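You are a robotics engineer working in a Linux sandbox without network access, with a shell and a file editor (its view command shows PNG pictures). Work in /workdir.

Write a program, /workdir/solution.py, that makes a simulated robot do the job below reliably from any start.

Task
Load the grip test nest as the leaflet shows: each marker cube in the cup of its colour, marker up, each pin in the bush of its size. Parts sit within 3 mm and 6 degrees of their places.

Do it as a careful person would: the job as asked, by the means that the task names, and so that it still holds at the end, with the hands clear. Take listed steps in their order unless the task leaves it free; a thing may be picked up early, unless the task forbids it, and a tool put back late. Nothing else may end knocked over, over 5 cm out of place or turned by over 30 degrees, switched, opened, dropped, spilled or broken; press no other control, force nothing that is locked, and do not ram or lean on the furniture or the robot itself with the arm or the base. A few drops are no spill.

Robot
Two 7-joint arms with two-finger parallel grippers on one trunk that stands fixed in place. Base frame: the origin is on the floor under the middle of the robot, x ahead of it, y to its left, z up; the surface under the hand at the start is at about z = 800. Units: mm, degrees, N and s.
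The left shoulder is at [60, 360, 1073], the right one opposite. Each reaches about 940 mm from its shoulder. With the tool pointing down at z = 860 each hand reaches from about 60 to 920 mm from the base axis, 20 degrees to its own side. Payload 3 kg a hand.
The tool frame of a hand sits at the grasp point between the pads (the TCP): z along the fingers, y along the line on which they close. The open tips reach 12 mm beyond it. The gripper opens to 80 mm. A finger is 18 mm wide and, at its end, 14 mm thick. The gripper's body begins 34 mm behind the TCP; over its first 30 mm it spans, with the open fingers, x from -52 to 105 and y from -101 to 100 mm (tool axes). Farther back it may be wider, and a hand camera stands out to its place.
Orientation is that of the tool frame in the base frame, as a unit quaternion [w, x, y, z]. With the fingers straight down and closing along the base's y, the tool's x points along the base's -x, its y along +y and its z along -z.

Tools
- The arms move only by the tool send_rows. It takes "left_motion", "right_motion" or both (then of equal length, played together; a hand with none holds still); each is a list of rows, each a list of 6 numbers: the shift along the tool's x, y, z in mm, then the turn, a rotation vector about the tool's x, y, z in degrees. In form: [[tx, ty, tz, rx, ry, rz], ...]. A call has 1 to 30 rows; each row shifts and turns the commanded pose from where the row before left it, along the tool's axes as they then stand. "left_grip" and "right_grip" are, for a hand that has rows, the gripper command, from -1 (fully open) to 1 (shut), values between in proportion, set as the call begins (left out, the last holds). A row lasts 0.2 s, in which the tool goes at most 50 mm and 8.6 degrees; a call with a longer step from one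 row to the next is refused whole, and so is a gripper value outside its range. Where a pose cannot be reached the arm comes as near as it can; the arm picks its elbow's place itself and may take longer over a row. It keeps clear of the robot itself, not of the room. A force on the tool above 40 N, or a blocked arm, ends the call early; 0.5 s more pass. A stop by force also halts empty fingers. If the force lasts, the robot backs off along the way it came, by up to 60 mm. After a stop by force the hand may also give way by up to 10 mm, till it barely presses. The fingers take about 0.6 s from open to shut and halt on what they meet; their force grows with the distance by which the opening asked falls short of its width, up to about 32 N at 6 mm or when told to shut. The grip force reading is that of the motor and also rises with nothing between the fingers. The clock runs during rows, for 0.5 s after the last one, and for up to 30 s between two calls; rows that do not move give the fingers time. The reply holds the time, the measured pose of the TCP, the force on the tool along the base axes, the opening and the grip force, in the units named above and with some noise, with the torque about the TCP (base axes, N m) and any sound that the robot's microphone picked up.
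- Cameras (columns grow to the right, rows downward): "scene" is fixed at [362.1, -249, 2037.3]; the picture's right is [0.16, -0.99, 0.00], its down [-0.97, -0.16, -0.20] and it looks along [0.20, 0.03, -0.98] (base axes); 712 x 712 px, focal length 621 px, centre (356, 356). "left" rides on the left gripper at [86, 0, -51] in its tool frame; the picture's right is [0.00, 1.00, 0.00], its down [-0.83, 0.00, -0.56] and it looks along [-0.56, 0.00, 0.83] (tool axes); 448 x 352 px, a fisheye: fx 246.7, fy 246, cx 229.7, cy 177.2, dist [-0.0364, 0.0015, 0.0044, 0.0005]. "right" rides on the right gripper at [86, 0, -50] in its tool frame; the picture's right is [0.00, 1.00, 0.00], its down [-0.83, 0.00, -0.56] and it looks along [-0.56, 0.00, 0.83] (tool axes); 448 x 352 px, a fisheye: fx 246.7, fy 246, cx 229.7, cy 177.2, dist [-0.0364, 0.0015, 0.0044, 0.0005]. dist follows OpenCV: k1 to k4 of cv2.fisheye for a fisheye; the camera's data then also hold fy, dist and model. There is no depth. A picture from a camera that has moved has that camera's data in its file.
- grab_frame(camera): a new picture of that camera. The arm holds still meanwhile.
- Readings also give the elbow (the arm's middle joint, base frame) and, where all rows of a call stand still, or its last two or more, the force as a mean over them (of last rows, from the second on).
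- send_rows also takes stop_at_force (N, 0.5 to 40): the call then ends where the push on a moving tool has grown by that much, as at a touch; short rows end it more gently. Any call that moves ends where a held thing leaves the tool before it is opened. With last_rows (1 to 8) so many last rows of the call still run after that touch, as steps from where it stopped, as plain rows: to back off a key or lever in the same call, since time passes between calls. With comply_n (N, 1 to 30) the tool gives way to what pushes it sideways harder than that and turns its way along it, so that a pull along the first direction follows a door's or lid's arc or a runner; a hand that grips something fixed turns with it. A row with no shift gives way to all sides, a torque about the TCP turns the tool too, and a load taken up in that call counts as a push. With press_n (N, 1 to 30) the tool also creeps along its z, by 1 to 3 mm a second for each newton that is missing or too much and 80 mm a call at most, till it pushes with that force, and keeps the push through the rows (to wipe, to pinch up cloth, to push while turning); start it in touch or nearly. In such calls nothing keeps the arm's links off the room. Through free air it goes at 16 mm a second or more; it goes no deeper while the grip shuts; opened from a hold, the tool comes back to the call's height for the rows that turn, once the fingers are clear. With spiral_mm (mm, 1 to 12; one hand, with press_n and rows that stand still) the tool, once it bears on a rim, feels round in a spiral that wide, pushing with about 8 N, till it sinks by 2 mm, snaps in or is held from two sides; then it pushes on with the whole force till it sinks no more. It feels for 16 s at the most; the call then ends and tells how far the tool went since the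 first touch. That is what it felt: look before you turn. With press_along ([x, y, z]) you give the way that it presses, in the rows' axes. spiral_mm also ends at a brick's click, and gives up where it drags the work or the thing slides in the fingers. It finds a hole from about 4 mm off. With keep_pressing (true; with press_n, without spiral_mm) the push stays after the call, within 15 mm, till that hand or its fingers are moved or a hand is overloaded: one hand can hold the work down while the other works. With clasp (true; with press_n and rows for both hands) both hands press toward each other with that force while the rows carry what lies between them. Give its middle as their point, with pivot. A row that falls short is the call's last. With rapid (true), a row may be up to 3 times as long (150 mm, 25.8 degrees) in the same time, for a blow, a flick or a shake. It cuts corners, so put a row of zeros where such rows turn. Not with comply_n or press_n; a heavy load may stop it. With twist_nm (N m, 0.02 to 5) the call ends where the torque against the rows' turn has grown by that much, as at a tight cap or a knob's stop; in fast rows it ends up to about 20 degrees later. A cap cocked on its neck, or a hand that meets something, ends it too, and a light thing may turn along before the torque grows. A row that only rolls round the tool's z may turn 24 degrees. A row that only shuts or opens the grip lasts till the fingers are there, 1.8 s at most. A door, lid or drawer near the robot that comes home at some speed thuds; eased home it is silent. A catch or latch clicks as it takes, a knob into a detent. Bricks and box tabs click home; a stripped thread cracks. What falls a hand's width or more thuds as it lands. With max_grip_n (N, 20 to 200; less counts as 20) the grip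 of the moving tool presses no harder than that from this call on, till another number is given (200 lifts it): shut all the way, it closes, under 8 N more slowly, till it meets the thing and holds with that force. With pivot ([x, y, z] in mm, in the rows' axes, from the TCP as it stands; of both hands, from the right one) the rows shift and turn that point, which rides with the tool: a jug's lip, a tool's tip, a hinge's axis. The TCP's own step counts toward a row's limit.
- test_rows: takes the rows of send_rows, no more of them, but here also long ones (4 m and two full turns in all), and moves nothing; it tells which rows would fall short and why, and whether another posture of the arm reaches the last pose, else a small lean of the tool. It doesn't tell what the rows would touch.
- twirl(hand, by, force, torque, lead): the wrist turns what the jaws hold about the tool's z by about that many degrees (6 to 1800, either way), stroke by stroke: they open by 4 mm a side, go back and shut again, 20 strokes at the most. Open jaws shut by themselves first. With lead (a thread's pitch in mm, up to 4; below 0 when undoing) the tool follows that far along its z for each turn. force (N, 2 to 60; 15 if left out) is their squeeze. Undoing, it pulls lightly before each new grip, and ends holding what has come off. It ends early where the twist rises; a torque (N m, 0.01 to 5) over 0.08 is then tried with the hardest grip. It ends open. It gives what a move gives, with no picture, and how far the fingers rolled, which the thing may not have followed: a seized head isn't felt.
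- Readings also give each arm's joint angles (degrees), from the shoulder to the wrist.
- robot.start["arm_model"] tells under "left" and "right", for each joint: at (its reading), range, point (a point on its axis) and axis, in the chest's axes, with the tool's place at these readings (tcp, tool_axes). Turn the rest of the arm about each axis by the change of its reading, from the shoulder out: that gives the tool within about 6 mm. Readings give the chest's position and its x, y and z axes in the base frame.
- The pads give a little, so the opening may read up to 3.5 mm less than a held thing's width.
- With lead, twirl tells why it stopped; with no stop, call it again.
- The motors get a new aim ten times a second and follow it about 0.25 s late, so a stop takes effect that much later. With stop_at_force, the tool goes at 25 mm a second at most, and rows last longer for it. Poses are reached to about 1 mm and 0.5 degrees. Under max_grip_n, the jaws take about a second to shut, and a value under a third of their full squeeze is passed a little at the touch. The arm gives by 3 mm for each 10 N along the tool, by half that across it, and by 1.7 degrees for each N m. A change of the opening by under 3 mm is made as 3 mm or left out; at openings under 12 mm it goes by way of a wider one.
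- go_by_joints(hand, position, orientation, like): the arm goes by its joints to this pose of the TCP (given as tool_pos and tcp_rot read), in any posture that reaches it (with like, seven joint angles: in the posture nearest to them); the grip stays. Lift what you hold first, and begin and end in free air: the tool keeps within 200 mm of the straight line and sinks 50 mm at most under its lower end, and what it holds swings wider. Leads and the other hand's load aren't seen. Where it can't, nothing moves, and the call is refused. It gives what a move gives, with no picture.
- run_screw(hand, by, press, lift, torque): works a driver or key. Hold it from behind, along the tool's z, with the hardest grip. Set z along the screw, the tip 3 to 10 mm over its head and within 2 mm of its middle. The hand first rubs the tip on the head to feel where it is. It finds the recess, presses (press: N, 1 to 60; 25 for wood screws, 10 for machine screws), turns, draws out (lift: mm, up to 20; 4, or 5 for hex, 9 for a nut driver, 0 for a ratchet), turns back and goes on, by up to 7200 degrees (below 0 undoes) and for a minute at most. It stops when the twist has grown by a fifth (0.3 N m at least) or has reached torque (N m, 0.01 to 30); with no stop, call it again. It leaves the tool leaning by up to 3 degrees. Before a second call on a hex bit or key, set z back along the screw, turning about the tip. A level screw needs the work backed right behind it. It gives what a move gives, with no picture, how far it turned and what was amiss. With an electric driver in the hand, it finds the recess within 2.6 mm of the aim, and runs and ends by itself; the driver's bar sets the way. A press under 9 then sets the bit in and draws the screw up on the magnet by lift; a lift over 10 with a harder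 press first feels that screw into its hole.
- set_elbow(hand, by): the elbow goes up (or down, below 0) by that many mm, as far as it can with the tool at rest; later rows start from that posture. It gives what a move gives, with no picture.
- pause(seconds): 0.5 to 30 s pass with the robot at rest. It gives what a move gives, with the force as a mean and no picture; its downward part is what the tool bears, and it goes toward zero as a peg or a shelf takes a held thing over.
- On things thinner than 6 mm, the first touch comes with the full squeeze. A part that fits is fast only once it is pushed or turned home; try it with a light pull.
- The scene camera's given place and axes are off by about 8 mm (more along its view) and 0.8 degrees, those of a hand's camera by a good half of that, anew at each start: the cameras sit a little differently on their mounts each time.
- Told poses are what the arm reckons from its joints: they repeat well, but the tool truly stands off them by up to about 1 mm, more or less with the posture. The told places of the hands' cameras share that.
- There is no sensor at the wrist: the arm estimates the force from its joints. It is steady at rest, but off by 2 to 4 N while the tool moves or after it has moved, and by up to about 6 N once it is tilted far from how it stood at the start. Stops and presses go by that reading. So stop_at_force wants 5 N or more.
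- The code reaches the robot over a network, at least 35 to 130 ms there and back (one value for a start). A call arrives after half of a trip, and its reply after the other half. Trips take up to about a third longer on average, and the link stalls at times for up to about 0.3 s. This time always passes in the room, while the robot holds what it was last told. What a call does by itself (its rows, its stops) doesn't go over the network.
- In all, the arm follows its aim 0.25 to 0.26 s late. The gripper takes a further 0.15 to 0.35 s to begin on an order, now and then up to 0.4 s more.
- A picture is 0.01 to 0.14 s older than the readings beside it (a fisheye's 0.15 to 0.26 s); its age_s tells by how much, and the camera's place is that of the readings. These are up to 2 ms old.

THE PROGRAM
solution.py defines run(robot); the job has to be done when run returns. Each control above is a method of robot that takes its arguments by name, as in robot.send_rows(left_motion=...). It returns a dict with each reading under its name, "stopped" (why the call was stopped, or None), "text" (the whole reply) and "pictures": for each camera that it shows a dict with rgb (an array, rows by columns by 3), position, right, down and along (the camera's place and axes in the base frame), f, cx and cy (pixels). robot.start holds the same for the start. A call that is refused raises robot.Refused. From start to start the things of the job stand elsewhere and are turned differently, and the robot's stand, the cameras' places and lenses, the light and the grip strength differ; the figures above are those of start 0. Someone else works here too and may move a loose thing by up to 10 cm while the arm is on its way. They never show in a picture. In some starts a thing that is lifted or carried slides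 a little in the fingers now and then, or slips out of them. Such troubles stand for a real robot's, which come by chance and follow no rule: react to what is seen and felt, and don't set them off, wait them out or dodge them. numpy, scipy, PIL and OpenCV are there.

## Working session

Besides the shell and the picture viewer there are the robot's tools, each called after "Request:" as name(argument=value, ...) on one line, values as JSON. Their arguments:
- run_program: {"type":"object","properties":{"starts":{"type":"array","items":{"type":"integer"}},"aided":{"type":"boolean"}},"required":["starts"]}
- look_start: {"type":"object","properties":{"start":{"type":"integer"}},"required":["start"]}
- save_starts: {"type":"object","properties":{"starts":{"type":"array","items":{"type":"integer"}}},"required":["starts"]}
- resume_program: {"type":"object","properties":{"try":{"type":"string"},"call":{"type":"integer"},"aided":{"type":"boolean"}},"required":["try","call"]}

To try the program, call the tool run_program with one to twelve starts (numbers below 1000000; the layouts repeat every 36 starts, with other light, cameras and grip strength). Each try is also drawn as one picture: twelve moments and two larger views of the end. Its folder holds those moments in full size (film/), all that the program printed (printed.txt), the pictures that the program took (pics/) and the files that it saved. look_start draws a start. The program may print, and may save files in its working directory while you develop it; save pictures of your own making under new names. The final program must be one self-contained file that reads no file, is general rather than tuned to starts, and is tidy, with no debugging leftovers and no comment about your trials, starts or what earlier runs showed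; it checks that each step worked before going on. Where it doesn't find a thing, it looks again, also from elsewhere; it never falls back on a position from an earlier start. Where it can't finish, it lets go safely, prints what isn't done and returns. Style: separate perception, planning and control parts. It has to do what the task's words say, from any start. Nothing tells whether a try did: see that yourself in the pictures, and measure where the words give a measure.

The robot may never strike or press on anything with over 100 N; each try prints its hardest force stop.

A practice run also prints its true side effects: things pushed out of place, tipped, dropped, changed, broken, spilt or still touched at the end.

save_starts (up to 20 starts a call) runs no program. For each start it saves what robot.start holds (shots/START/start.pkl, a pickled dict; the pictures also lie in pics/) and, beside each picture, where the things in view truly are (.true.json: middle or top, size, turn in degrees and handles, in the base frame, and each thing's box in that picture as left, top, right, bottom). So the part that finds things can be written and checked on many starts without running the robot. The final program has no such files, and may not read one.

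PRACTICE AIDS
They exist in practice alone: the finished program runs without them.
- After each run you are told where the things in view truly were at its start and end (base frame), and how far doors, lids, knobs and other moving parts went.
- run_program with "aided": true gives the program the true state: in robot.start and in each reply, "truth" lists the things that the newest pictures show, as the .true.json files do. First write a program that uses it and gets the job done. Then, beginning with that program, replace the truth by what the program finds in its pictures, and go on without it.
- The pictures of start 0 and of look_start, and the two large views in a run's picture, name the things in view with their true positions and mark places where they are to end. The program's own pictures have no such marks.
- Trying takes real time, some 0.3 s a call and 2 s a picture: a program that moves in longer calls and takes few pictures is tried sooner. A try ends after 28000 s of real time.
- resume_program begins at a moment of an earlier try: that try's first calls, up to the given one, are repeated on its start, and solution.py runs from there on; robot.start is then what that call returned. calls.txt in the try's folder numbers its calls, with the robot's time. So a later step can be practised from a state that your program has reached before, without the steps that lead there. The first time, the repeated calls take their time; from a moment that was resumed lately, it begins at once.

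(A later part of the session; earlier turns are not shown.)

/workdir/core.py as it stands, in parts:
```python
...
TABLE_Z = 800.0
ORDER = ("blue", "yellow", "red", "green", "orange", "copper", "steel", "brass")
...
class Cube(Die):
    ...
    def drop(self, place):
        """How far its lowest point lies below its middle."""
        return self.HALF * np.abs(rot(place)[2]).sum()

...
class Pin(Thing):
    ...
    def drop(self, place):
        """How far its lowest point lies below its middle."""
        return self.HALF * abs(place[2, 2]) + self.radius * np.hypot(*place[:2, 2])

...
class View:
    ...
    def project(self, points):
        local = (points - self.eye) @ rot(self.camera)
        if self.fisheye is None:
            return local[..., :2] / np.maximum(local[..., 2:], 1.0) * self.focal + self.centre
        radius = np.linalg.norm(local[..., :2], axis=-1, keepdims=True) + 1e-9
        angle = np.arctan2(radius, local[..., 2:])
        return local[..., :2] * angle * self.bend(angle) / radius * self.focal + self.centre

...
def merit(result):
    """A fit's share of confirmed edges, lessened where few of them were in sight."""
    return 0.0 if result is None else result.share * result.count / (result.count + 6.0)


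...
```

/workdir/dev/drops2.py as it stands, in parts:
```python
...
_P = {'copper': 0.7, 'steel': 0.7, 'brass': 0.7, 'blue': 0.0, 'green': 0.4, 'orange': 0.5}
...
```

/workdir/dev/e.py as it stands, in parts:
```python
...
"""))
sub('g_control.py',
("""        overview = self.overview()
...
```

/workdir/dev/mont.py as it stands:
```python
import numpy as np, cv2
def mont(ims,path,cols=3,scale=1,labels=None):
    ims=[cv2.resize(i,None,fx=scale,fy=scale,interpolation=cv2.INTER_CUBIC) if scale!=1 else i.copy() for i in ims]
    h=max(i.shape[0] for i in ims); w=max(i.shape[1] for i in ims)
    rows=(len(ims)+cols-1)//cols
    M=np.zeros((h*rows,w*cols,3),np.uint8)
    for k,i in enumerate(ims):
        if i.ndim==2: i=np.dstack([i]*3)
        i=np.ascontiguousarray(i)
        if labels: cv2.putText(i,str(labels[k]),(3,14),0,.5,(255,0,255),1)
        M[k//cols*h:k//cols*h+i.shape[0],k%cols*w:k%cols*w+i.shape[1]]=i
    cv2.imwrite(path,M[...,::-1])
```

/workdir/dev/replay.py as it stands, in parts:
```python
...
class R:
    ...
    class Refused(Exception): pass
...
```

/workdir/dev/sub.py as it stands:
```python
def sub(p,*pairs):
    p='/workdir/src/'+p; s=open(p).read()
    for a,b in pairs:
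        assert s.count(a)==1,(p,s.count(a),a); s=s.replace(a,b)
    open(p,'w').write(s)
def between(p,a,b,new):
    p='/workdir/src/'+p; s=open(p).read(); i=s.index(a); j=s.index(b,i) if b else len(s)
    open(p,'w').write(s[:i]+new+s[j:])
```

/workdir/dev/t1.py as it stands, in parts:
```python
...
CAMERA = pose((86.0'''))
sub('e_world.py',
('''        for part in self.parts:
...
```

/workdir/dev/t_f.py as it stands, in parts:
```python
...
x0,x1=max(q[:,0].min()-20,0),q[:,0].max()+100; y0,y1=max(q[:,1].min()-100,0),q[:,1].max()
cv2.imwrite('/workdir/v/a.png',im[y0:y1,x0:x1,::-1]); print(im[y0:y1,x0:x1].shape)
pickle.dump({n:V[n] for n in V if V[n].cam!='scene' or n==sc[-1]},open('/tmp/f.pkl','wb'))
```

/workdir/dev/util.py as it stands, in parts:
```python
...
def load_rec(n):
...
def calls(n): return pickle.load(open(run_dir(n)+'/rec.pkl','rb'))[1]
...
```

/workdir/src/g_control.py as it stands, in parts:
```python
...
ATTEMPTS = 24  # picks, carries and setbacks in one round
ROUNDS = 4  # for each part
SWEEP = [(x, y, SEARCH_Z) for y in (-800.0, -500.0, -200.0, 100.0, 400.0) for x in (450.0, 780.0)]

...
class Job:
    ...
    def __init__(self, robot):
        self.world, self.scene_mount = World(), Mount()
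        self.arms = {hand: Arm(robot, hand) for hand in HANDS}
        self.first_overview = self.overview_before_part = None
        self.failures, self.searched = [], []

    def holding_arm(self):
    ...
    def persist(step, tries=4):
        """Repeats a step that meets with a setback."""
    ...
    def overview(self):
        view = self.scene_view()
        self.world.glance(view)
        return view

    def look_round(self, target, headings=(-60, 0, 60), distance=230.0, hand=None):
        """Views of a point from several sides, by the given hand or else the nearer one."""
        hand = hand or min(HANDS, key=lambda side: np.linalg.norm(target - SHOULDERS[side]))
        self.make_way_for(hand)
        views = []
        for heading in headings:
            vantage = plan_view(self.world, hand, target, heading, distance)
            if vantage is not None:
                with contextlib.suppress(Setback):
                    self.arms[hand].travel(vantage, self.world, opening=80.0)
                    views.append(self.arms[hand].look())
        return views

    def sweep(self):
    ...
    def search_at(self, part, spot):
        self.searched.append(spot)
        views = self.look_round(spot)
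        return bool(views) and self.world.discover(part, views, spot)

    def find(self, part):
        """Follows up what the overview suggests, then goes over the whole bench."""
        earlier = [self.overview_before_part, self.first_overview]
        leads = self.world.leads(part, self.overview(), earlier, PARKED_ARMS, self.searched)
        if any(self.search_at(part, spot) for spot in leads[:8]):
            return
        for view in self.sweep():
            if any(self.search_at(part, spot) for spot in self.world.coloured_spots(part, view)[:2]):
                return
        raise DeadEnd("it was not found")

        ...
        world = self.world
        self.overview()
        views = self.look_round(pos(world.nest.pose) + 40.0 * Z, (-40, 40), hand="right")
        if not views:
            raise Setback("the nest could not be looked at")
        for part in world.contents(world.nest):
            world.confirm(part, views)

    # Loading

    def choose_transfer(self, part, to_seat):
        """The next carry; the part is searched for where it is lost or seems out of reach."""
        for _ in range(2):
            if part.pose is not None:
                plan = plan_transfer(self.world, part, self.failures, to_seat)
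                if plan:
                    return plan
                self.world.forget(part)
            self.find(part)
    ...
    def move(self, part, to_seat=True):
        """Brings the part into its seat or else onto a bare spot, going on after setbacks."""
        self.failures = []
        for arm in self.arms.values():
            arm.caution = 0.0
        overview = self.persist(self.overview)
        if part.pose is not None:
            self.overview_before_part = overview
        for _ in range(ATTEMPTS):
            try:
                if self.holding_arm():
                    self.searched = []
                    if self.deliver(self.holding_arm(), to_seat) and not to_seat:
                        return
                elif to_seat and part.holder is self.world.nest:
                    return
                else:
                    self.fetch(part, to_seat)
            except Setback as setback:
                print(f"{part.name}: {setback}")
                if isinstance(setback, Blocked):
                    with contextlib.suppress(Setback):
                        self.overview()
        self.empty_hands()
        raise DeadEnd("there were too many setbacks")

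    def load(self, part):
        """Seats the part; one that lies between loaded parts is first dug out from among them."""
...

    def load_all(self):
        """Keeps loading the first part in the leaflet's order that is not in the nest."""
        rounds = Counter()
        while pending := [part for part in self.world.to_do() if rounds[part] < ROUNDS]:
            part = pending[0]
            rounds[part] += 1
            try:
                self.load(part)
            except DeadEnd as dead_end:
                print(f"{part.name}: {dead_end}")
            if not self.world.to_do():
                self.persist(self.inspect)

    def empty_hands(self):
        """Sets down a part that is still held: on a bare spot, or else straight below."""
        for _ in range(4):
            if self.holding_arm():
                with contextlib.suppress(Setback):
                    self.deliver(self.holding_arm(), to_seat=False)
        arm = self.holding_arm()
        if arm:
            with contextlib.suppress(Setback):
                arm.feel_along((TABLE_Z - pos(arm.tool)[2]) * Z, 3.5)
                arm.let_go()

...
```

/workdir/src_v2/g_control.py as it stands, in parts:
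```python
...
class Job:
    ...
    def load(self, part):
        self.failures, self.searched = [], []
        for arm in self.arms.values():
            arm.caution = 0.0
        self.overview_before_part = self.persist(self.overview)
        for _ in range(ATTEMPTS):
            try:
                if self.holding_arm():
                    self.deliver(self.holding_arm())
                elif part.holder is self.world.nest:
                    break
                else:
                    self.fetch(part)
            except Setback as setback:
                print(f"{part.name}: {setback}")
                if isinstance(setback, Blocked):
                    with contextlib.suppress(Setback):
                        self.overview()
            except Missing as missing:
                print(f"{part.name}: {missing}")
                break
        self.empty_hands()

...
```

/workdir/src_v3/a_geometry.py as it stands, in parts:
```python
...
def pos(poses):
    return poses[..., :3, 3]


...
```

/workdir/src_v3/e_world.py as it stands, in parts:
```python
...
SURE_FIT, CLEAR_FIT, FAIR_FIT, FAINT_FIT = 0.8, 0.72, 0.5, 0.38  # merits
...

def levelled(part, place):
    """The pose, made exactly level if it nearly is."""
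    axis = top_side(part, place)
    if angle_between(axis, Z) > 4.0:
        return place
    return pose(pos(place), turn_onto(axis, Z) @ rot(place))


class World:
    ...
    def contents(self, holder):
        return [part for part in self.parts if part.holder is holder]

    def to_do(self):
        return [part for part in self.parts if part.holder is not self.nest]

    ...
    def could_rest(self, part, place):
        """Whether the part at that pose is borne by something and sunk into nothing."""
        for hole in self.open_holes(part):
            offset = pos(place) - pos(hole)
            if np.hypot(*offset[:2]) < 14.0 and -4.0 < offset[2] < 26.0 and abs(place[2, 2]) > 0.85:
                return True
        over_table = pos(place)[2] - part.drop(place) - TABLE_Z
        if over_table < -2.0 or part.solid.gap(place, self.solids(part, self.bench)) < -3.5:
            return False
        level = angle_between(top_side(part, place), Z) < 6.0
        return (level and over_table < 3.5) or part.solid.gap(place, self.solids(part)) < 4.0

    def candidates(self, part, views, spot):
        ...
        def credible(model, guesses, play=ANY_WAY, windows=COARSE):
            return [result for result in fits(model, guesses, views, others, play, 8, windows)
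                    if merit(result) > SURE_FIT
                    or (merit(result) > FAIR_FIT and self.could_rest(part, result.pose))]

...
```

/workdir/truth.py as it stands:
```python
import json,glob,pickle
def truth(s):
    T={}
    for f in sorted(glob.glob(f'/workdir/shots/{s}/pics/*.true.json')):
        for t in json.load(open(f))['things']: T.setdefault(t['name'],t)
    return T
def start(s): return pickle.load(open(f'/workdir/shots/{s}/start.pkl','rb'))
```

View /workdir/runs/017_start21/film.png

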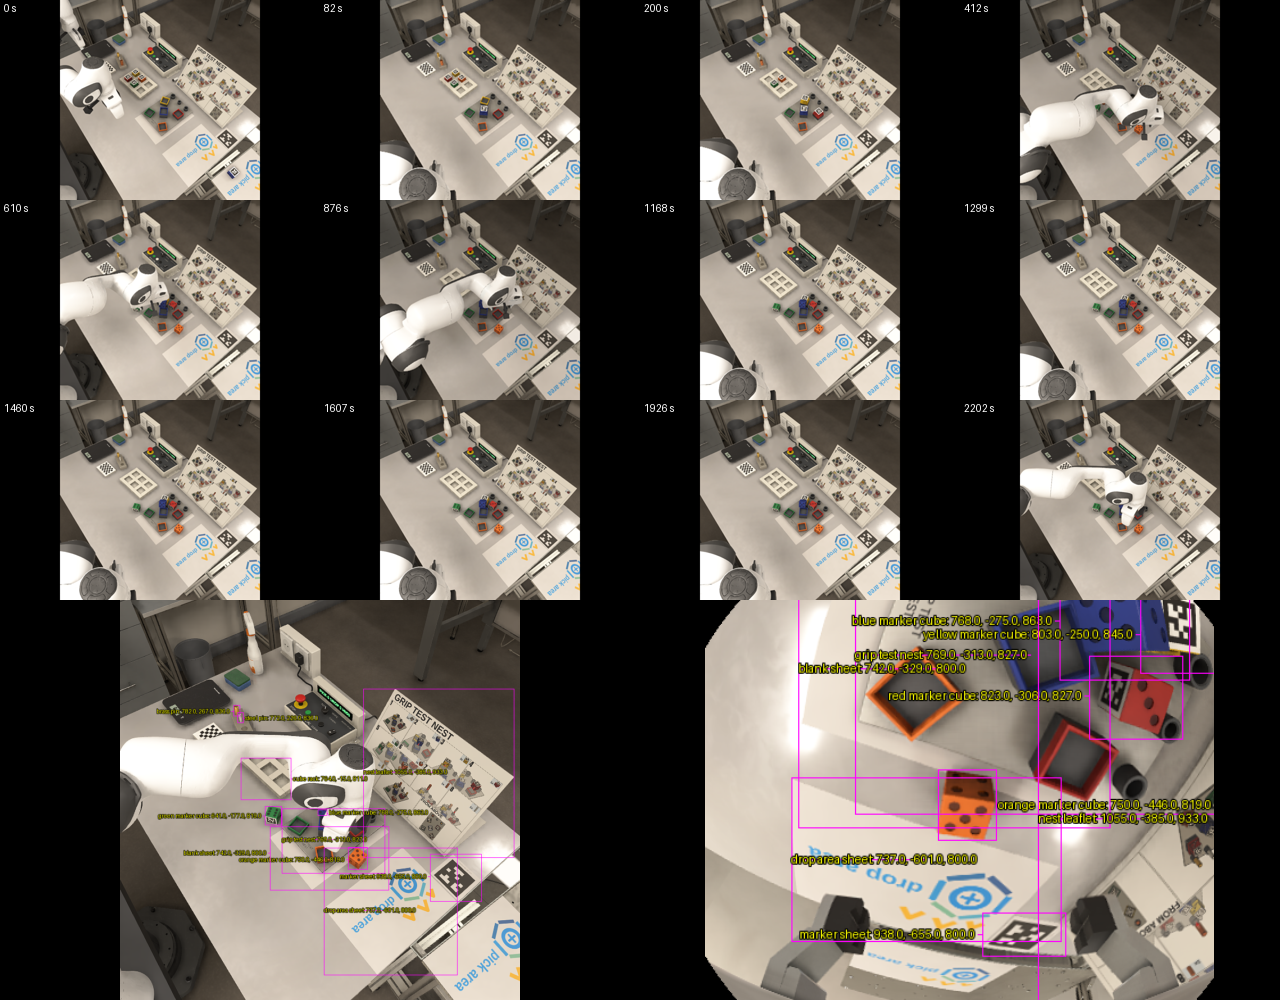

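```bash
cd /workdir; ls runs/017_start21/pics | sed -n 1,200p | grep scene | tr '\n' ' '; echo; grep -n "^#19[0-9]\|^19[0-9]" runs/017_start21/calls.txt | cut -c1-300; cat dev/util.py; cat dev/hooks.py
```

```text
000_scene.json 000_scene.png 006_scene.json 006_scene.png 037_scene.json 037_scene.png 038_scene.json 038_scene.png 065_scene.json 065_scene.png 082_scene.json 082_scene.png 1030_scene.json 1030_scene.png 1031_scene.json 1031_scene.png 122_scene.json 122_scene.png 145_scene.json 145_scene.png 161_scene.json 161_scene.png 196_scene.json 196_scene.png 221_scene.json 221_scene.png 
190:190 323.2 s send_rows
191:191 323.3 s grab_frame
192:192 324.8 s send_rows
193:193 329.0 s send_rows
194:194 331.2 s send_rows
195:195 332.8 s send_rows
196:196 332.9 s test_rows
197:197 337.2 s send_rows
198:198 337.3 s test_rows
199:199 341.1 s send_rows
import sys,pickle; sys.path.insert(0,'/workdir'); sys.path.insert(0,'/workdir/dev')
from core import *
from mont import mont
from truth import truth,start
np.set_printoptions(suppress=True,precision=2,linewidth=160)
def tool_of(r,h):
    q=r[h+'_tcp_rot']; return pose(r[h+'_tool_pos'],Rotation.from_quat([*q[1:],q[0]]).as_matrix())
def load(path,M):
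    S=pickle.load(open(path,'rb'))
    return [View(s[2]['pictures'][s[1]],M[s[1]],*((inverse(View(s[2]['pictures'][s[1]],Mount()).told)@tool_of(s[3],s[1]),s[3][s[1]+'_width']) if s[1]!='scene' else ())) for s in S]
def mounts(): return {k:Mount() for k in ('left','right','scene')}
def draw(view,items,others=Boxes(),k=2,crop=None):
    im=cv2.resize(view.rgb,None,fx=k,fy=k,interpolation=cv2.INTER_CUBIC); allp=[]
    for t,p in items:
        rest=Boxes.join(u.solid.placed(q) for u,q in items if u is not t)
        g=visible_edges(t,p,view,others+rest); m=match_edges(view,g,1.5)
        for q in view.project(g.points): cv2.circle(im,tuple(((q+.5)*k-.5).round().astype(int).tolist()),1,(255,0,255),-1); allp.append(q)
        for q in m.pixels: cv2.circle(im,tuple(((q+.5)*k-.5).round().astype(int).tolist()),1,(0,255,255),-1)
    if crop and allp:
        c=(np.mean(allp,0)*k).astype(int); x=int(np.clip(c[0]-crop//2,0,im.shape[1]-crop)); y=int(np.clip(c[1]-crop//2,0,im.shape[0]-crop)); im=im[y:y+crop,x:x+crop]
    return im
def desc(T): return '%s yaw %.2f tilt %.2f'%(pos(T),yaw_of(T),angle_between(rot(T)[:,2],Z))
def wire(im,view,boxes,k,col=(0,255,0)):
    for F,h in zip(boxes.frames,boxes.halves):
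        for ax in range(3):
            i,j=[a for a in range(3) if a!=ax]
            for si in (1,-1):
                for sj in (1,-1):
                    P=np.zeros((30,3)); P[:,ax]=np.linspace(-h[ax],h[ax],30); P[:,i]=si*h[i]; P[:,j]=sj*h[j]
                    q=view.project(transform(F,P)); ok=view.within(q,0)
                    q=((q+.5)*k-.5).round().astype(int)
                    for a in range(29):
                        if ok[a] and ok[a+1]: cv2.line(im,tuple(q[a].tolist()),tuple(q[a+1].tolist()),col,1)
    return im
def big(view,k): return cv2.resize(view.rgb,None,fx=k,fy=k,interpolation=cv2.INTER_CUBIC)
import glob,re
def run_dir(n): return '/workdir/runs/%03d_start%d'%n if isinstance(n,tuple) else glob.glob('/workdir/runs/%03d_*'%n)[0]
def load_rec(n):
    d=run_dir(n); S,C=pickle.load(open(d+'/rec.pkl','rb')); M=mounts(); cam=None
    for l in open(d+'/log.txt'):
        m=re.match(r'#\d+ pic (\w+)',l)
        if m: cam=m.group(1)
        m=re.match(r'\s+calib (\w+) \[(.*)\]',l)
        if m: M['scene' if m.group(1)=='scene' else cam].offset=nudged(np.eye(4),np.array(m.group(2).split(),float))
    tfc={h:inverse(View(S['pictures'][h],Mount()).told)@tool_of(S,h) for h in HANDS}; V={}; last=S
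    for i,(name,k,r) in enumerate(C,1):
        if name=='grab_frame':
            c=k['camera']; V[i]=View(r['pictures'][c],M[c],*((tfc[c],last[c+'_width']) if c!='scene' else ())); V[i].cam=c
        elif isinstance(r,dict) and 'clock' in r: last=r
    return V,M

def calls(n): return pickle.load(open(run_dir(n)+'/rec.pkl','rb'))[1]
def loglines(n): return open(run_dir(n)+'/log.txt').read().split('\n')
def nums(s): return np.array(re.findall(r'-?\d+\.?\d*',s),float)


# ---------------- development hooks ----------------
import pickle as _pk, time as _time, traceback as _tb, sys as _sys
np.set_printoptions(suppress=True, precision=2, linewidth=170)
_LOG = []
def _log(*a):
    s = ' '.join(str(x) for x in a); _LOG.append(s)
    if _ECHO: print(s)
_ECHO = False
def _d(T): return '%s y%.1f t%.1f' % (pos(T), yaw_of(T), angle_between(rot(T)[:, 2], Z))
class _Rec:
    def __init__(s, robot): s._r = robot; s.start = robot.start; s.Refused = robot.Refused; s.calls = []; s.pics = 0
    def __getattr__(s, name):
        def call(**k):
            try: r = getattr(s._r, name)(**k)
            except s.Refused as e:
                s.calls.append((name, k, str(e))); _log('REFUSED', name, e); raise
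            s.calls.append((name, k, r)); n = len(s.calls)
            if name == 'grab_frame': _log('#%d' % n, 'pic', k['camera'])
            elif name == 'test_rows':
                if 'short' in r['text']: _log('#%d' % n, 'test', r['text'][:400])
            else:
                h = 'left' if 'left_motion' in k or k.get('hand') == 'left' else 'right'; q = r[h + '_tcp_rot']
                _log('#%d' % n, '%.0fs' % r['clock'], h[0], len(k.get(h + '_motion', [])), r[h + '_tool_pos'], tool_angles(Rotation.from_quat([*q[1:], q[0]]).as_matrix()).round(1), 'w', r[h + '_width'], 'F', r[h + '_ft_force'], 'q', np.round(r[h + '_joint angles']).astype(int), [a for a in k if 'motion' not in a] or '', (r['stopped'] or '')[:60], r['text'][-300:] if 'spiral_mm' in k else '')
            return r
        return call
def _wrap(owner, name, after):
    f = owner[name] if isinstance(owner, dict) else getattr(owner, name)
    def g(*a, **k):
        before = getattr(a[1], 'pose', None) if len(a) > 1 else None
        t = _time.process_time(); r = f(*a, **k); after(r, _time.process_time() - t, before, *a, **k); return r
    if isinstance(owner, dict): owner[name] = g
    else: setattr(owner, name, g)
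def _sight(r, t, before, w, thing, views, play=None):
    _log('   sight', thing.name, len(views), 'none' if r is None else '%s m%.2f n%.0f' % (_d(r.pose), merit(r), r.count), '' if r is None or before is None else 'd %s' % twist_between(before, r.pose), '%.1fs' % t)
_wrap(World, 'sighting', _sight)
_wrap(World, 'calibrate_hand', lambda r, t, b, w, things, views: _log('   calib', r, twist_between(np.eye(4), views[0].mount.offset)))
_wrap(World, 'calibrate_scene', lambda r, t, b, w, view, known: _log('   calib scene', twist_between(np.eye(4), view.mount.offset)))
def _held(r, t, b, part, grip, view, others):
    f = fit(part, view.tool @ r, [view], others, SLID * 0.0001, (1.5,), rot(view.tool))
    _log('   held', part.name, pos(r), 'd', twist_between(grip, r), 'm%.2f n%.0f' % (merit(f), f.count), '%.1fs' % t)
_wrap(globals(), 'see_held', _held)
_wrap(globals(), 'plan_transfer', lambda r, t, b, w, part, *a, **k: _log('PLAN', part.name, 'none' if r is None else '%s cost %.1f open %.0f' % (r.hand, r.cost, r.opening), '%.1fs' % t))
_wrap(World, 'confirm', lambda r, t, b, w, part, views: _log('   CHECK', part.name, 'lost' if part.pose is None else np.array(part.misfit(part.pose, w.nest.seat(part)))))
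_wrap(World, 'leads', lambda r, t, b, *a: _log('   LEADS', [x[:2].round().tolist() for x in r[:8]]))
_wrap(globals(), 'plan_place', lambda r, t, b, w, part, hand, grips, *a: len(grips) == 1 and _log('PLACE', part.name, 'none' if r is None else 'seat=%s cost %.1f %s' % (r.seated, r.cost, _d(r.target))))
_wrap(World, 'discover', lambda r, t, b, w, part, views, spot: _log('   DISCOVER', part.name, spot, len(views), r, _d(part.pose) + ' m%.2f' % merit(fit(part, part.pose, views, w.solids(part), ON_LEVEL * .001, (1.5,))) if r else '', part.holder and part.holder.name, '%.1fs' % t))
_init = Setback.__init__
def _sb(s, *a): _init(s, *a); _log('SETBACK', *a)
Setback.__init__ = _sb
_run = run
def run(robot):
    rec = _Rec(robot)
    try: _run(rec)
    except Exception: _log(_tb.format_exc()); print(_tb.format_exc()[-1500:])
    finally:
        if not _ECHO:
            open('log.txt', 'w').write('\n'.join(_LOG) + '\n'); _pk.dump((rec.start, rec.calls), open('rec.pkl', 'wb'))
```

```bash
cd /workdir/dev; export OMP_NUM_THREADS=1 OPENBLAS_NUM_THREADS=1; cat > t21.py <<'E'
from util import *
from PIL import Image
V,M=load_rec((17,21))
sc=[i for i in V if V[i].cam=='scene']; print(sc[:20])
ims=[]
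for i in [sc[sc.index(201)-1],201,262,286]:
    v=V[i]; c=v.project(np.array([[770,-314,820.]]))[0].astype(int)
    ims.append(cv2.resize(v.rgb[c[1]-100:c[1]+100,c[0]-100:c[0]+100],None,fx=2.24,fy=2.24,interpolation=cv2.INTER_CUBIC)[:448,:448])
top=np.hstack(ims[:3]); bot=np.hstack([V[i].rgb for i in (204,207,210)])
Image.fromarray(np.vstack([top,bot])).save('/workdir/v/a.png')
C=calls((17,21)); print(C[196][2]['text'])
E
timeout 200 python t21.py
```

```text
[5, 30, 31, 52, 65, 99, 119, 133, 165, 188, 201, 262, 286, 439, 440, 480, 537, 538, 590, 591]
clock: 337.2
left_tool_pos: [319.8, 619.9, 1120.2]
left_tcp_rot: [0.001, -0.26, 0.966, 0.002]
left_ft_force: [-0.9, 0.9, 1.7]
left_ft_torque: [0.02, -0.15, -0.1]
left_width: 79.9
left_gripper_force: 0.1
left_joint angles: [-18.8, -37.4, -22.1, 144.0, -14.1, 71.6, -2.1]
left_elbow: [-74.0, 347.0, 1371.1]
right_tool_pos: [745.2, -244.7, 951.1]
right_tcp_rot: [0.266, -0.252, 0.927, 0.075]
right_ft_force: [1.4, 0.5, -2.1]
right_ft_torque: [-0.22, 0.29, -0.06]
right_width: 0.0
right_gripper_force: 18.2
right_joint angles: [-30.2, 31.5, 39.4, 114.8, -17.7, 11.8, -14.0]
right_elbow: [276.1, -425.1, 1309.1]
right joints allow a turn about the tool's z of: [180.0, -230.0]
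chest position: [0.0, -0.0, 1073.1]
chest axes: [[1.0, -0.0001, 0.0001], [0.0001, 1.0, 0.0001], [-0.0001, -0.0001, 1.0]]
heard: thud
stopped in row 19 (right hand): the held thing left the tool; the commanded pose is now the measured one
```

View /workdir/v/a.png

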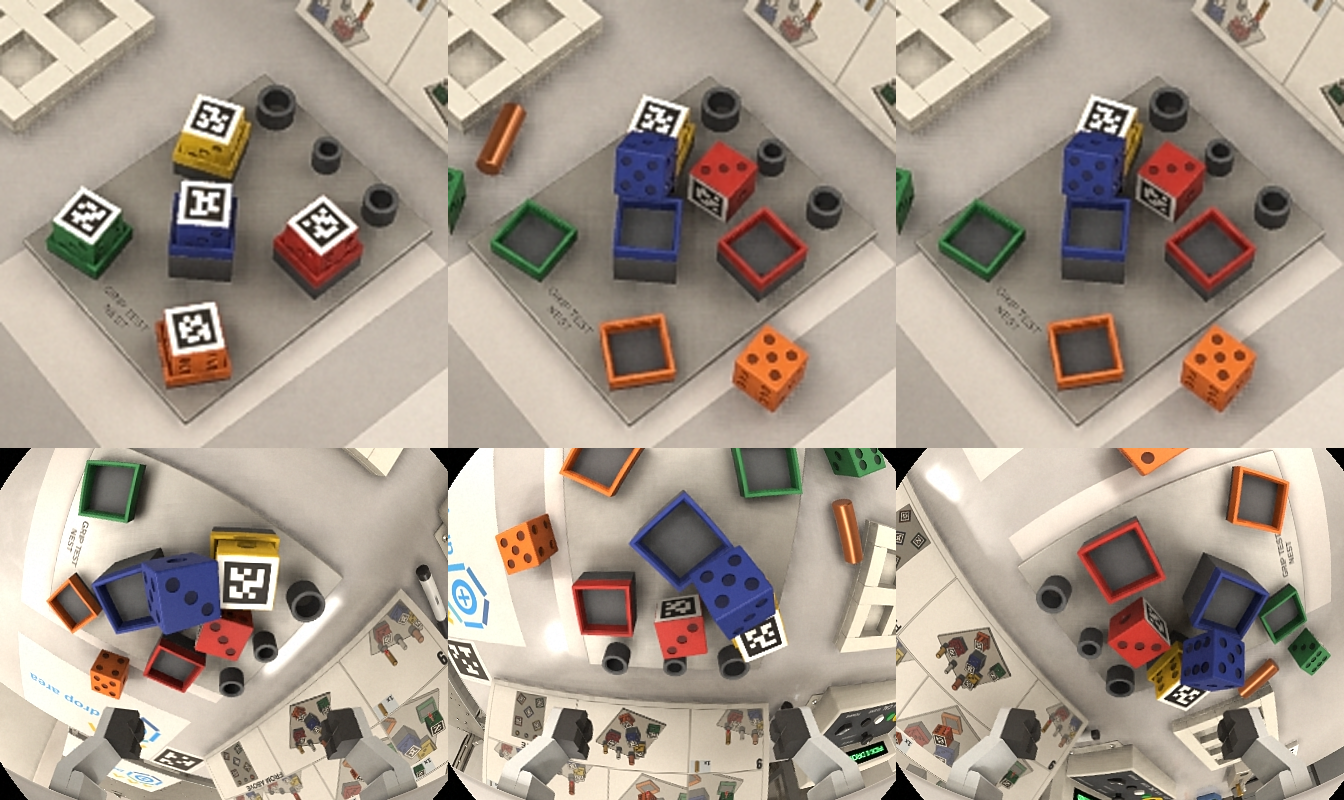

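```bash
cd /workdir; cat > dev/slips.py <<'E'
import glob,re,numpy as np
nums=lambda s:np.array(re.findall(r'-?\d+\.?\d*',s),float)
for d in sorted(glob.glob('/workdir/runs/*')):
    try: L=open(d+'/log.txt').read().split('\n')
    except Exception: continue
    nest=None; part=None; last=None; inj=False
    for i,l in enumerate(L):
        if l.startswith('   sight nest') and 'none' not in l: nest=nums(l)[1:5]
        if l.startswith('PLAN'): part=l.split()[1]
        m=re.match(r'#\d+ \d+s [rl] \d+ \[(.*?)\]',l)
        if m: last=nums(m.group(1))
        if l.startswith('INJECT'): inj=True
        if l.startswith('SETBACK it slipped') and nest is not None:
            a=np.radians(nest[3]); dd=last[:2]-nest[:2]; loc=np.array([np.cos(a)*dd[0]+np.sin(a)*dd[1],-np.sin(a)*dd[0]+np.cos(a)*dd[1]])
            end=next((x for x in L[i:] if 'DISCOVER' in x and 'True' in x),'')
            e=nums(end.split('True')[1])[:3] if end else np.full(3,np.nan)
            if part in('copper','steel','brass') or not inj:
                print(d[-14:],'INJ' if inj else 'nat',part,'z%.0f'%last[2],loc.round(),'OVER' if (abs(loc)<(115,135)).all() else '','moved %.0f'%np.linalg.norm(e[:2]-last[:2]))
            inj=False
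E
python dev/slips.py; sed -n 1,200p src/b_shapes.py | grep -n "class Nest" -A60
```

```text
ns/007_start30 nat copper z886 [-553. -102.]  moved nan
ns/007_start31 nat blue z870 [466. 110.]  moved 3
ns/007_start31 nat yellow z878 [-354.  -43.]  moved 2
ns/007_start31 nat green z877 [-335. -135.]  moved 2
ns/007_start31 nat copper z894 [-283.  102.]  moved 90
uns/007_start5 nat steel z886 [-515.  162.]  moved 576
ns/008_start30 nat steel z930 [220. -12.]  moved 19
s/009_start101 nat steel z886 [-521. -146.]  moved 1
s/009_start101 nat brass z894 [-489. -164.]  moved 63
s/009_start102 nat copper z946 [-132.  -65.]  moved 52
s/009_start106 nat blue z866 [373. 291.]  moved 1
s/009_start106 nat blue z889 [291. 217.]  moved 56
s/009_start106 nat orange z916 [-228.  -12.]  moved 44
s/009_start106 nat copper z893 [-425.  -76.]  moved 54
s/009_start106 nat steel z886 [-589. -159.]  moved 3
s/010_start104 nat red z957 [-7.  4.] OVER moved 135
s/010_start104 nat brass z912 [-420.  -82.]  moved 50
s/010_start108 nat yellow z876 [-361. -155.]  moved 3
ns/011_start13 INJ copper z945 [-437.  128.]  moved 74
ns/011_start13 INJ copper z942 [-89. 109.] OVER moved 62
uns/011_start2 nat orange z924 [-223.  -34.]  moved 48
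uns/011_start2 INJ steel z912 [-308. -114.]  moved 388
uns/011_start9 nat blue z866 [410. 310.]  moved 2
uns/011_start9 nat blue z914 [101.  58.] OVER moved 44
uns/011_start9 nat red z922 [-271.  -69.]  moved 48
uns/011_start9 INJ copper z941 [-186. -213.]  moved 55
uns/011_start9 INJ copper z923 [-199. -187.]  moved 56
uns/011_start9 nat steel z950 [-54.   9.] OVER moved 42
uns/011_start9 INJ brass z944 [-187. -213.]  moved 58
ns/013_start13 INJ copper z908 [-328.   19.]  moved 128
ns/013_start13 INJ steel z941 [-204.  -82.]  moved 76
ns/013_start13 INJ brass z945 [  0. -90.] OVER moved 176
uns/013_start2 nat red z923 [-351.  -83.]  moved 41
uns/013_start2 nat red z860 [ 214. -121.]  moved 6
uns/013_start2 nat red z866 [218. -55.]  moved 3
uns/013_start2 INJ copper z909 [-398. -162.]  moved 29
uns/013_start2 nat steel z910 [-443.  -52.]  moved 88
uns/013_start2 INJ steel z892 [-575.  106.]  moved 46
uns/013_start2 INJ brass z944 [-617.  119.]  moved 9
ns/013_start21 nat yellow z931 [-218. -207.]  moved 6
ns/013_start21 nat green z931 [-211.  -29.]  moved 44
ns/013_start21 nat green z930 [-75. -88.] OVER moved 66
ns/013_start21 nat copper z892 [-501.    3.]  moved 2
ns/013_start21 INJ copper z949 [29. 72.] OVER moved 49
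ns/013_start21 nat green z916 [-121. -243.]  moved 21
ns/013_start21 INJ steel z908 [-354.   15.]  moved 40
ns/013_start21 nat steel z880 [-289. -178.]  moved 1
ns/013_start21 nat brass z880 [-353. -169.]  moved 27
ns/013_start21 INJ brass z893 [-478.   94.]  moved 65
ns/013_start21 nat brass z888 [-411. -144.]  moved 51
s/014_start110 nat blue z876 [350.   7.]  moved 32
s/014_start110 nat blue z928 [ 52. -20.] OVER moved 65
s/014_start110 nat orange z874 [-340.  -15.]  moved 2
s/014_start110 nat brass z887 [-605.  169.]  moved 0
uns/016_start0 INJ copper z891 [-394.   40.]  moved 38
uns/016_start0 INJ steel z892 [-371.   59.]  moved 46
uns/016_start0 INJ brass z890 [-367.   30.]  moved 49
ns/016_start10 INJ steel z892 [-303.   78.]  moved 43
ns/016_start10 INJ brass z888 [-344.   67.]  moved 33
uns/017_start2 nat blue z864 [462.  18.]  moved 3
uns/017_start2 nat green z876 [-326.  -79.]  moved 2
uns/017_start2 INJ copper z946 [-70. -25.] OVER moved 2
uns/017_start2 INJ brass z902 [-340.   56.]  moved 171
ns/017_start21 nat yellow z931 [-220. -205.]  moved 25
ns/017_start21 nat copper z951 [-70. -25.] OVER moved 89
ns/017_start21 nat copper z879 [-198. -203.]  moved 2
ns/017_start21 INJ copper z945 [  1. -91.] OVER moved 252
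uns/017_start7 INJ copper z891 [-497.   28.]  moved 72
uns/017_start7 INJ steel z909 [-329. -143.]  moved 44
uns/017_start7 INJ brass z909 [-239.  -41.]  moved 29
195:class Nest(Thing):
196-    """The plate with its cups and bushes; the origin is on the table under its middle."""
197-
198-    PLATE = (98.0, 125.0, 8.0)
199-    CUPS = {"blue": (0.0, -25.5, 842.0, 45.0), "yellow": (-61.0, 35.5, 826.0, 30.0),
200-            "red": (61.0, 35.5, 826.0, 0.0), "green": (-61.0, -86.5, 812.0, 15.0),
```

```bash
cd /workdir; cat src/a_geometry.py | sed -n 1,40p; cat dev/sub.py; cat dev/replay.py; cat src/c_view.py
```

```text
"""Loads the grip test nest: five marker cubes into their cups, three pins into their bushes.

The parts go in the leaflet's order and each marker is turned as the leaflet draws it.  The file
has five sections: geometry, the shapes of the things, perception (pictures to poses), planning
(poses to grasps and paths) and control (moves, checks and the job).  Units: mm, degrees, N.
"""
import contextlib
import copy
import functools
import itertools
from collections import Counter, namedtuple

import cv2
import numpy as np
from scipy.spatial.transform import Rotation, Slerp

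# ======================================================================================
# Geometry.  A pose is a 4 x 4 matrix; most helpers also take stacks of them.
# ======================================================================================

X, Y, Z = np.eye(3)
TOOL_DOWN = np.diag([-1.0, 1.0, -1.0])


def unit(v):
    return v / (np.linalg.norm(v, axis=-1, keepdims=True) + 1e-12)


def wrap(degrees):
    return (degrees + 180.0) % 360.0 - 180.0


def turn(axis, degrees):
    """The rotation (or rotations) about a unit axis."""
    cross = np.cross(np.eye(3), axis)
    a = np.radians(np.asarray(degrees, float))[..., None, None]
    return np.eye(3) + np.sin(a) * cross + (1.0 - np.cos(a)) * (cross @ cross)


def turn_onto(a, b):
def sub(p,*pairs):
    p='/workdir/src/'+p; s=open(p).read()
    for a,b in pairs:
        assert s.count(a)==1,(p,s.count(a),a); s=s.replace(a,b)
    open(p,'w').write(s)
def between(p,a,b,new):
    p='/workdir/src/'+p; s=open(p).read(); i=s.index(a); j=s.index(b,i) if b else len(s)
    open(p,'w').write(s[:i]+new+s[j:])
"""replay.py CORE RUNDIR OUT: feeds recorded replies to a program and stores the orders that it gives"""
import sys,pickle,importlib.util,numpy as np
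spec=importlib.util.spec_from_file_location('m',sys.argv[1]); m=importlib.util.module_from_spec(spec); spec.loader.exec_module(m)
S,C=pickle.load(open(sys.argv[2]+'/rec.pkl','rb')); out=[]
class Done(BaseException): pass
class R:
    start=S
    class Refused(Exception): pass
    def __getattr__(s,name):
        def call(**k):
            if len(out)>=len(C) or C[len(out)][0]!=name: print('diverged at',len(out),name); raise Done
            out.append((name,k)); r=C[len(out)-1][2]
            if isinstance(r,str): raise s.Refused(r)
            return r
        return call
try: m.run(R())
except Done: pass
print(len(out),'of',len(C))
try: old=pickle.load(open(sys.argv[3],'rb'))
except FileNotFoundError: pickle.dump(out,open(sys.argv[3],'wb')); sys.exit()
worst=0
for i,((n,a),(n2,b)) in enumerate(zip(old,out)):
    assert a.keys()==b.keys(),(i,a.keys(),b.keys())
    for k in a:
        if isinstance(a[k],str): assert a[k]==b[k]
        elif np.shape(a[k])!=np.shape(b[k]): print('shape',i,k); break
        else:
            d=np.abs(np.subtract(a[k],b[k])).max(); worst=max(worst,d)
            if d>1e-3: print('diff',i,k,d)
print('worst',worst,len(old),len(out))
# ======================================================================================
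# Perception
# ======================================================================================


class Mount:
    """How a camera truly sits, relative to the place that is told for it."""

    def __init__(self):
        self.offset = np.eye(4)


class View:
    """One picture, balanced so that the bench is a neutral grey of 1, with its camera model."""

    def __init__(self, picture, mount, tool_from_camera=None, opening=80.0):
        axes = np.array([picture["right"], picture["down"], picture["along"]], float).T
        self.told = pose(picture["position"], Rotation.from_matrix(axes).as_matrix())
        self.mount, self.tool, self.hand = mount, None, Boxes()
        if tool_from_camera is not None:
            self.tool = self.told @ tool_from_camera
            self.hand = (PALM + fingers(opening)).grown(1.0).placed(self.tool)
        self.focal = np.array([picture["f"], picture.get("fy", picture["f"])])
        self.centre = np.array([picture["cx"], picture["cy"]])
        self.fisheye = picture["dist"] if picture.get("model") == "fisheye" else None
        self.rgb = picture["rgb"]
        image = cv2.GaussianBlur(self.rgb.astype(np.float32), (0, 0), 0.6)
        pixels = image[::4, ::4].reshape(-1, 3)
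        low, high = np.percentile(pixels.sum(1), (55, 85))
        grey = np.median(pixels[(pixels.sum(1) >= low) & (pixels.sum(1) <= high)], axis=0)
        self.image = image / np.maximum(grey, 1.0)

    @property
    def camera(self):
        return self.told @ self.mount.offset

    @property
    def eye(self):
        return pos(self.camera)

    def bend(self, angle):
        return np.polyval([*self.fisheye[::-1], 1.0], angle * angle)

    def project(self, points):
        local = (points - self.eye) @ rot(self.camera)
        if self.fisheye is None:
            return local[..., :2] / np.maximum(local[..., 2:], 1.0) * self.focal + self.centre
        radius = np.linalg.norm(local[..., :2], axis=-1, keepdims=True) + 1e-9
        angle = np.arctan2(radius, local[..., 2:])
        return local[..., :2] * angle * self.bend(angle) / radius * self.focal + self.centre

    def rays(self, pixels):
        plane = (np.asarray(pixels, float) - self.centre) / self.focal
        radius = np.linalg.norm(plane, axis=-1, keepdims=True) + 1e-9
        angle = np.arctan(radius)
        if self.fisheye is not None:
            for _ in range(6):
                angle = radius / self.bend(angle)
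        local = np.concatenate([plane * np.sin(angle) / radius, np.cos(angle)], axis=-1)
        return local @ rot(self.camera).T

    def on_level(self, pixels, z):
        """Where the rays of these pixels meet the level plane at height z."""
        rays = self.rays(pixels)
        return self.eye + rays * (z - self.eye[2]) / np.minimum(rays[..., 2:], -0.02)

    def within(self, pixels, margin=4):
        inside = ((pixels > margin) & (pixels < np.array(self.rgb.shape[1::-1]) - 1 - margin)).all(-1)
        if self.fisheye is not None:
            inside &= np.linalg.norm(pixels - self.centre, axis=-1) < 232 - margin
        return inside

    def sample(self, pixels, image=None):
        """The image at a two-dimensional array of pixels."""
        return cv2.remap(self.image if image is None else image, pixels.astype(np.float32), None,
                         cv2.INTER_LINEAR, borderMode=cv2.BORDER_CONSTANT)

    def chroma(self):
        """Hue and saturation of each pixel."""
        a, b = np.moveaxis(self.image @ HUE_AXES.T.astype(np.float32), 2, 0)
        return np.degrees(np.arctan2(b, a)), np.hypot(a, b) / (self.image.mean(2) + 0.1)

    def likeness(self, name):
        """From 0 to 1, how much each pixel has the named thing's colour."""
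        (hue, saturation), (middle, spread) = self.chroma, HUES[name]
        strong = np.clip((saturation - 0.14) / 0.16, 0.0, 1.0)
        return (strong * np.exp(-(wrap(hue - middle) / spread) ** 4)).astype(np.float32)

    def shows(self, points, others):
        """Which points are in the picture and hidden neither by the hand nor by the others."""
        return self.within(self.project(points)) & ~(self.hand + others).hide(points, self.eye)


def visible_edges(thing, place, view, others):
    own = Boxes() if thing.convex else thing.solid.grown(-0.3).placed(place)
    group = place_edges(thing.edges(transform(inverse(place), view.eye)), place)
    return pick_edges(group, view.shows(group.points, others + own))


# Edge samples matched in a picture: the model's points, the pixels found for them, the edges'
# normals in the picture, the trust in each, and how many samples were looked for.
Matches = namedtuple("Matches", "points pixels normals weights sought")


def match_edges(view, group, window):
    """Finds each model edge in the picture, within window pixels across it."""
    if not len(group.points):
        return Matches(np.zeros((0, 3)), np.zeros((0, 2)), np.zeros((0, 2)), np.zeros(0), 0)
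    pixels = view.project(group.points)
    along = unit(view.project(group.points + 0.1 * group.along) - pixels)
    normals = along[:, ::-1] * (1, -1)
    inward = view.project(group.points + 0.1 * group.inward) - pixels
    normals *= np.sign(np.sum(normals * inward, 1, keepdims=True) + 1e-12)
    steps = np.arange(-np.ceil(2 * window) - 2, np.ceil(2 * window) + 3) / 2
    track = pixels[:, None] + steps[:, None] * normals[:, None]
    profile = np.mean([view.sample(track + k * along[:, None]) for k in (-1.3, 0, 1.3)], axis=0)
    slope, steps = profile[:, 2:] - profile[:, :-2], steps[2:-2]
    response = np.where(group.contrast.any(1)[:, None], np.einsum("nkc,nc->nk", slope, group.contrast),
                        np.sqrt(np.mean(slope ** 2, axis=2)))
    before, here, after = response[:, :-2], response[:, 1:-1], response[:, 2:]
    peaks = np.where((here > before) & (here >= after) & (here > 0.012), here, 0.0)
    best = (np.sqrt(peaks) * np.exp(-(steps / window) ** 2)).argmax(1)
    rows = np.arange(len(best))
    found = peaks[rows, best] > 0
    before, here, after = before[rows, best], here[rows, best], after[rows, best]
    offset = steps[best] + 0.25 * (before - after) / np.minimum(before - 2 * here + after, -1e-9)
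    return Matches(group.points[found], (pixels + offset[:, None] * normals)[found], normals[found],
                   np.minimum(here[found] / 0.05, 1.0), len(found))


def freedom(shift=30.0, lift=30.0, tilt=20.0, spin=20.0):
    """How far a fit may take a pose from its first guess, along and about the base axes."""
    return np.array([shift, shift, lift, tilt, tilt, spin])


ON_LEVEL = freedom(lift=0.05, tilt=0.01)
UPRIGHT = freedom(tilt=0.01)
TRACK = freedom(lift=1.0, tilt=0.2)
SHIFT_ONLY = freedom(tilt=0.2, spin=0.2)
ANY_WAY = freedom()
MOUNT_PLAY = np.array([4.0, 4.0, 4.0, 0.5, 0.5, 0.5])
COARSE, FINE = (8.0, 5.0, 3.0, 2.0, 1.5), (3.0, 2.0, 1.5)
PIXEL_NOISE, EDGE_BLEED = 0.5, 0.5

# A fitted pose, the share of the model's edges that the pictures confirm, and their number.
Fit = namedtuple("Fit", "pose share count")


def twist_between(a, b):
    return np.r_[pos(b) - pos(a), to_rotvec(rot(b) @ rot(a).T)]


def edge_errors(view, matches, points):
    """The pixel errors across the edges, and their gradients with respect to the points."""
    pixels = view.project(points)
    gradient = np.stack([np.sum((view.project(points + 0.05 * axis) - pixels) * matches.normals, 1)
                         for axis in np.eye(3)], axis=1) / 0.05
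    return np.sum((pixels - matches.pixels) * matches.normals, 1), gradient


def fit_together(guesses, views, others, play, windows=COARSE, mount=None, axes=np.eye(3)):
    """Fits things, given as (thing, pose) pairs, to the views; also their mount, if given.

    play is the freedom of each pose along and about the given axes.
    """
    places = [place.copy() for _, place in guesses]
    whiten = np.kron(np.eye(2), axes.T) / play[:, None]
    for window in windows:
        sightings = []
        for (index, (thing, _)), view in itertools.product(enumerate(guesses), views):
            rest = Boxes.join(t.solid.placed(p) for (t, _), p in zip(guesses, places) if t is not thing)
            matches = match_edges(view, visible_edges(thing, places[index], view, others + rest), window)
            sightings.append((index, view, matches, transform(inverse(places[index]), matches.points)))
        for _ in range(3):
            size = 6 * len(places) + 6
            normal, right = np.zeros((size, size)), np.zeros(size)
            for index, view, matches, local in sightings:
                points = transform(places[index], local)
                error, gradient = edge_errors(view, matches, points)
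                jacobian = np.zeros((len(error), size))
                jacobian[:, 6 * index:6 * index + 6] = np.c_[
                    gradient, np.radians(np.cross(points - pos(places[index]), gradient))]
                if mount:
                    jacobian[:, -6:] = -np.c_[gradient @ rot(view.told), np.radians(
                        np.cross(points - view.eye, gradient)) @ rot(view.told)]
                weight = matches.weights / (1 + (error / max(0.4, window / 3)) ** 2) / PIXEL_NOISE ** 2
                # Light and blur move all edges in or out alike, which must not count as size.
                common = weight @ jacobian / (weight.sum() + 1 / EDGE_BLEED ** 2)
                weighted = weight[:, None] * (jacobian - common)
                normal += weighted.T @ jacobian
                right -= weighted.T @ error
            priors = [(whiten, twist_between(guess, place)) for (_, guess), place in zip(guesses, places)]
            priors.append((np.diag(1 / MOUNT_PLAY), twist_between(np.eye(4), (mount or Mount()).offset)))
            for index, (scale, offset) in enumerate(priors):
                block = slice(6 * index, 6 * index + 6)
                normal[block, block] += scale.T @ scale
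                right[block] -= scale.T @ scale @ offset
            for index, (thing, _) in enumerate(guesses):
                if thing.round:
                    axis, block = rot(places[index])[:, 2], slice(6 * index + 3, 6 * index + 6)
                    normal[block, block] += 1e4 * np.outer(axis, axis)
            *steps, mount_step = np.linalg.solve(normal, right).reshape(-1, 6)
            places = [nudged(place, step) for place, step in zip(places, steps)]
            if mount:
                mount.offset = nudged(mount.offset, mount_step)
    confirmed, sought = np.zeros(len(places)), np.zeros(len(places))
    for index, view, matches, local in sightings:
        error = edge_errors(view, matches, transform(places[index], local))[0]
        error -= np.clip(np.median(error), -EDGE_BLEED, EDGE_BLEED) if len(error) else 0.0
        confirmed[index] += np.sum(np.minimum(2 * matches.weights, 1.0) * (np.abs(error) < 1.0))
        sought[index] += matches.sought
    return [Fit(place, good / max(total, 1), good) for place, good, total in zip(places, confirmed, sought)]


def nudged(place, twist):
    return pose(pos(place) + twist[:3], from_rotvec(twist[3:]) @ rot(place))


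def fit(thing, guess, views, others, play, windows=COARSE, axes=np.eye(3)):
    return fit_together([(thing, guess)], views, others, play, windows, axes=axes)[0]
```

```bash
cd /workdir; rm -rf src_v4; cp -r src src_v4; cd dev; cat > e1.py <<'E'
from sub import *
sub('a_geometry.py',("from collections import Counter, namedtuple","from collections import Counter, defaultdict, namedtuple"))
sub('g_control.py',
("ROUNDS = 4  # for each part\n","ROUNDS = 6  # for each part; one that comes to a dead end counts double\nNEAR_NEST = 260.0  # from its middle, of a fall that may upset what is loaded\n"),
("self.failures, self.searched = [], []","self.failures, self.searched = [], defaultdict(list)"),
("self.searched.append(spot)","self.searched[part].append(spot)"),
("PARKED_ARMS, self.searched)","PARKED_ARMS, self.searched[part])"),
("                    self.searched = []\n","                    self.searched[part].clear()\n"),
("""        overview = self.persist(self.overview)
        if part.pose is not None:
            self.overview_before_part = overview
""","""        self.overview_before_part = self.persist(self.overview)
"""),
("""                    with contextlib.suppress(Setback):
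                        self.overview()
        self.empty_hands()""","""                    with contextlib.suppress(Setback):
                        self.overview()
                if isinstance(setback, Slip) and self.nest_upset_by(part):
                    return
        self.empty_hands()"""),
("""    # Loading

""","""    def nest_upset_by(self, part):
        \"\"\"Whether the part has knocked others out of their seats in its fall.\"\"\"
        nest = self.world.nest
        loaded = self.world.contents(nest)
        if loaded and np.hypot(*(part.whereabouts - pos(nest.pose))[:2]) < NEAR_NEST:
            self.persist(self.inspect)
        return any(other.holder is not nest for other in loaded)

    # Loading

"""))
between('g_control.py','    def load_all(self):','    def empty_hands(self):','''    def load_all(self):
        """Keeps loading the first part in the leaflet's order that is not in the nest.

        Parts that have gone astray are all found first, so that no hand runs into them.
        """
        rounds = Counter()
        while pending := [part for part in self.world.to_do() if rounds[part] < ROUNDS]:
            lost = [part for part in pending if part.pose is None]
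            part, step = (lost[0], self.find) if lost else (pending[0], self.load)
            rounds[part] += 1
            try:
                step(part)
            except (DeadEnd, Setback) as trouble:
                rounds[part] += 1
                print(f"{part.name}: {trouble}")
            if not self.world.to_do():
                self.persist(self.inspect)

''')
sub('e_world.py',
("""        over_table = pos(place)[2] - part.drop(place) - TABLE_Z
        if over_table < -2.0 or""","""        height = over_table(part, place)
        if height < -2.0 or"""),
("(level and over_table < 3.5)","(level and height < 3.5)"),
("""                    if merit(result) > SURE_FIT
""","""                    if (merit(result) > SURE_FIT and over_table(part, result.pose) > -6.0)
"""),
("""def levelled(part, place):""","""def over_table(part, place):
    \"\"\"The height of the part's lowest point over the bench.\"\"\"
    return pos(place)[2] - part.drop(place) - TABLE_Z


def levelled(part, place):"""))
E
python e1.py; cat > resume.py <<'E'

# ---- replay a recording up to a call, then go on live (practice only) ----
_run_live = run
class _Resumed:
    def __init__(s, robot):
        s._r = robot; s.start, s._c = _pk.load(open('/workdir/dev/resume.pkl', 'rb')); s.Refused = robot.Refused; s._n = 0
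    def __getattr__(s, name):
        def call(**k):
            if s._n < len(s._c):
                n, _, r = s._c[s._n]; s._n += 1
                assert n == name, ('diverged', s._n, n, name)
                if s._n == len(s._c): _after_resume()
                if isinstance(r, str): raise s.Refused(r)
                return r
            return getattr(s._r, name)(**k)
        return call
def _after_resume():
    if '_P' in globals(): _P.update({k: 0.0 for k in ORDER})
def run(robot): _run_live(_Resumed(robot))
E
cat > trim.py <<'E'
import sys,pickle
S,C=pickle.load(open(sys.argv[1]+'/rec.pkl','rb')); pickle.dump((S,C[:int(sys.argv[2])]),open('/workdir/dev/resume.pkl','wb'))
E
python trim.py ../runs/017_start21 197; cd ..; ./build.sh dev "dev/drops2.py dev/resume.py"; python -c "import solution"; sed -n 195,199p runs/017_start21/calls.txt
```

```text
195 332.8 s send_rows
196 332.9 s test_rows
197 337.2 s send_rows
198 337.3 s test_rows
199 341.1 s send_rows
```

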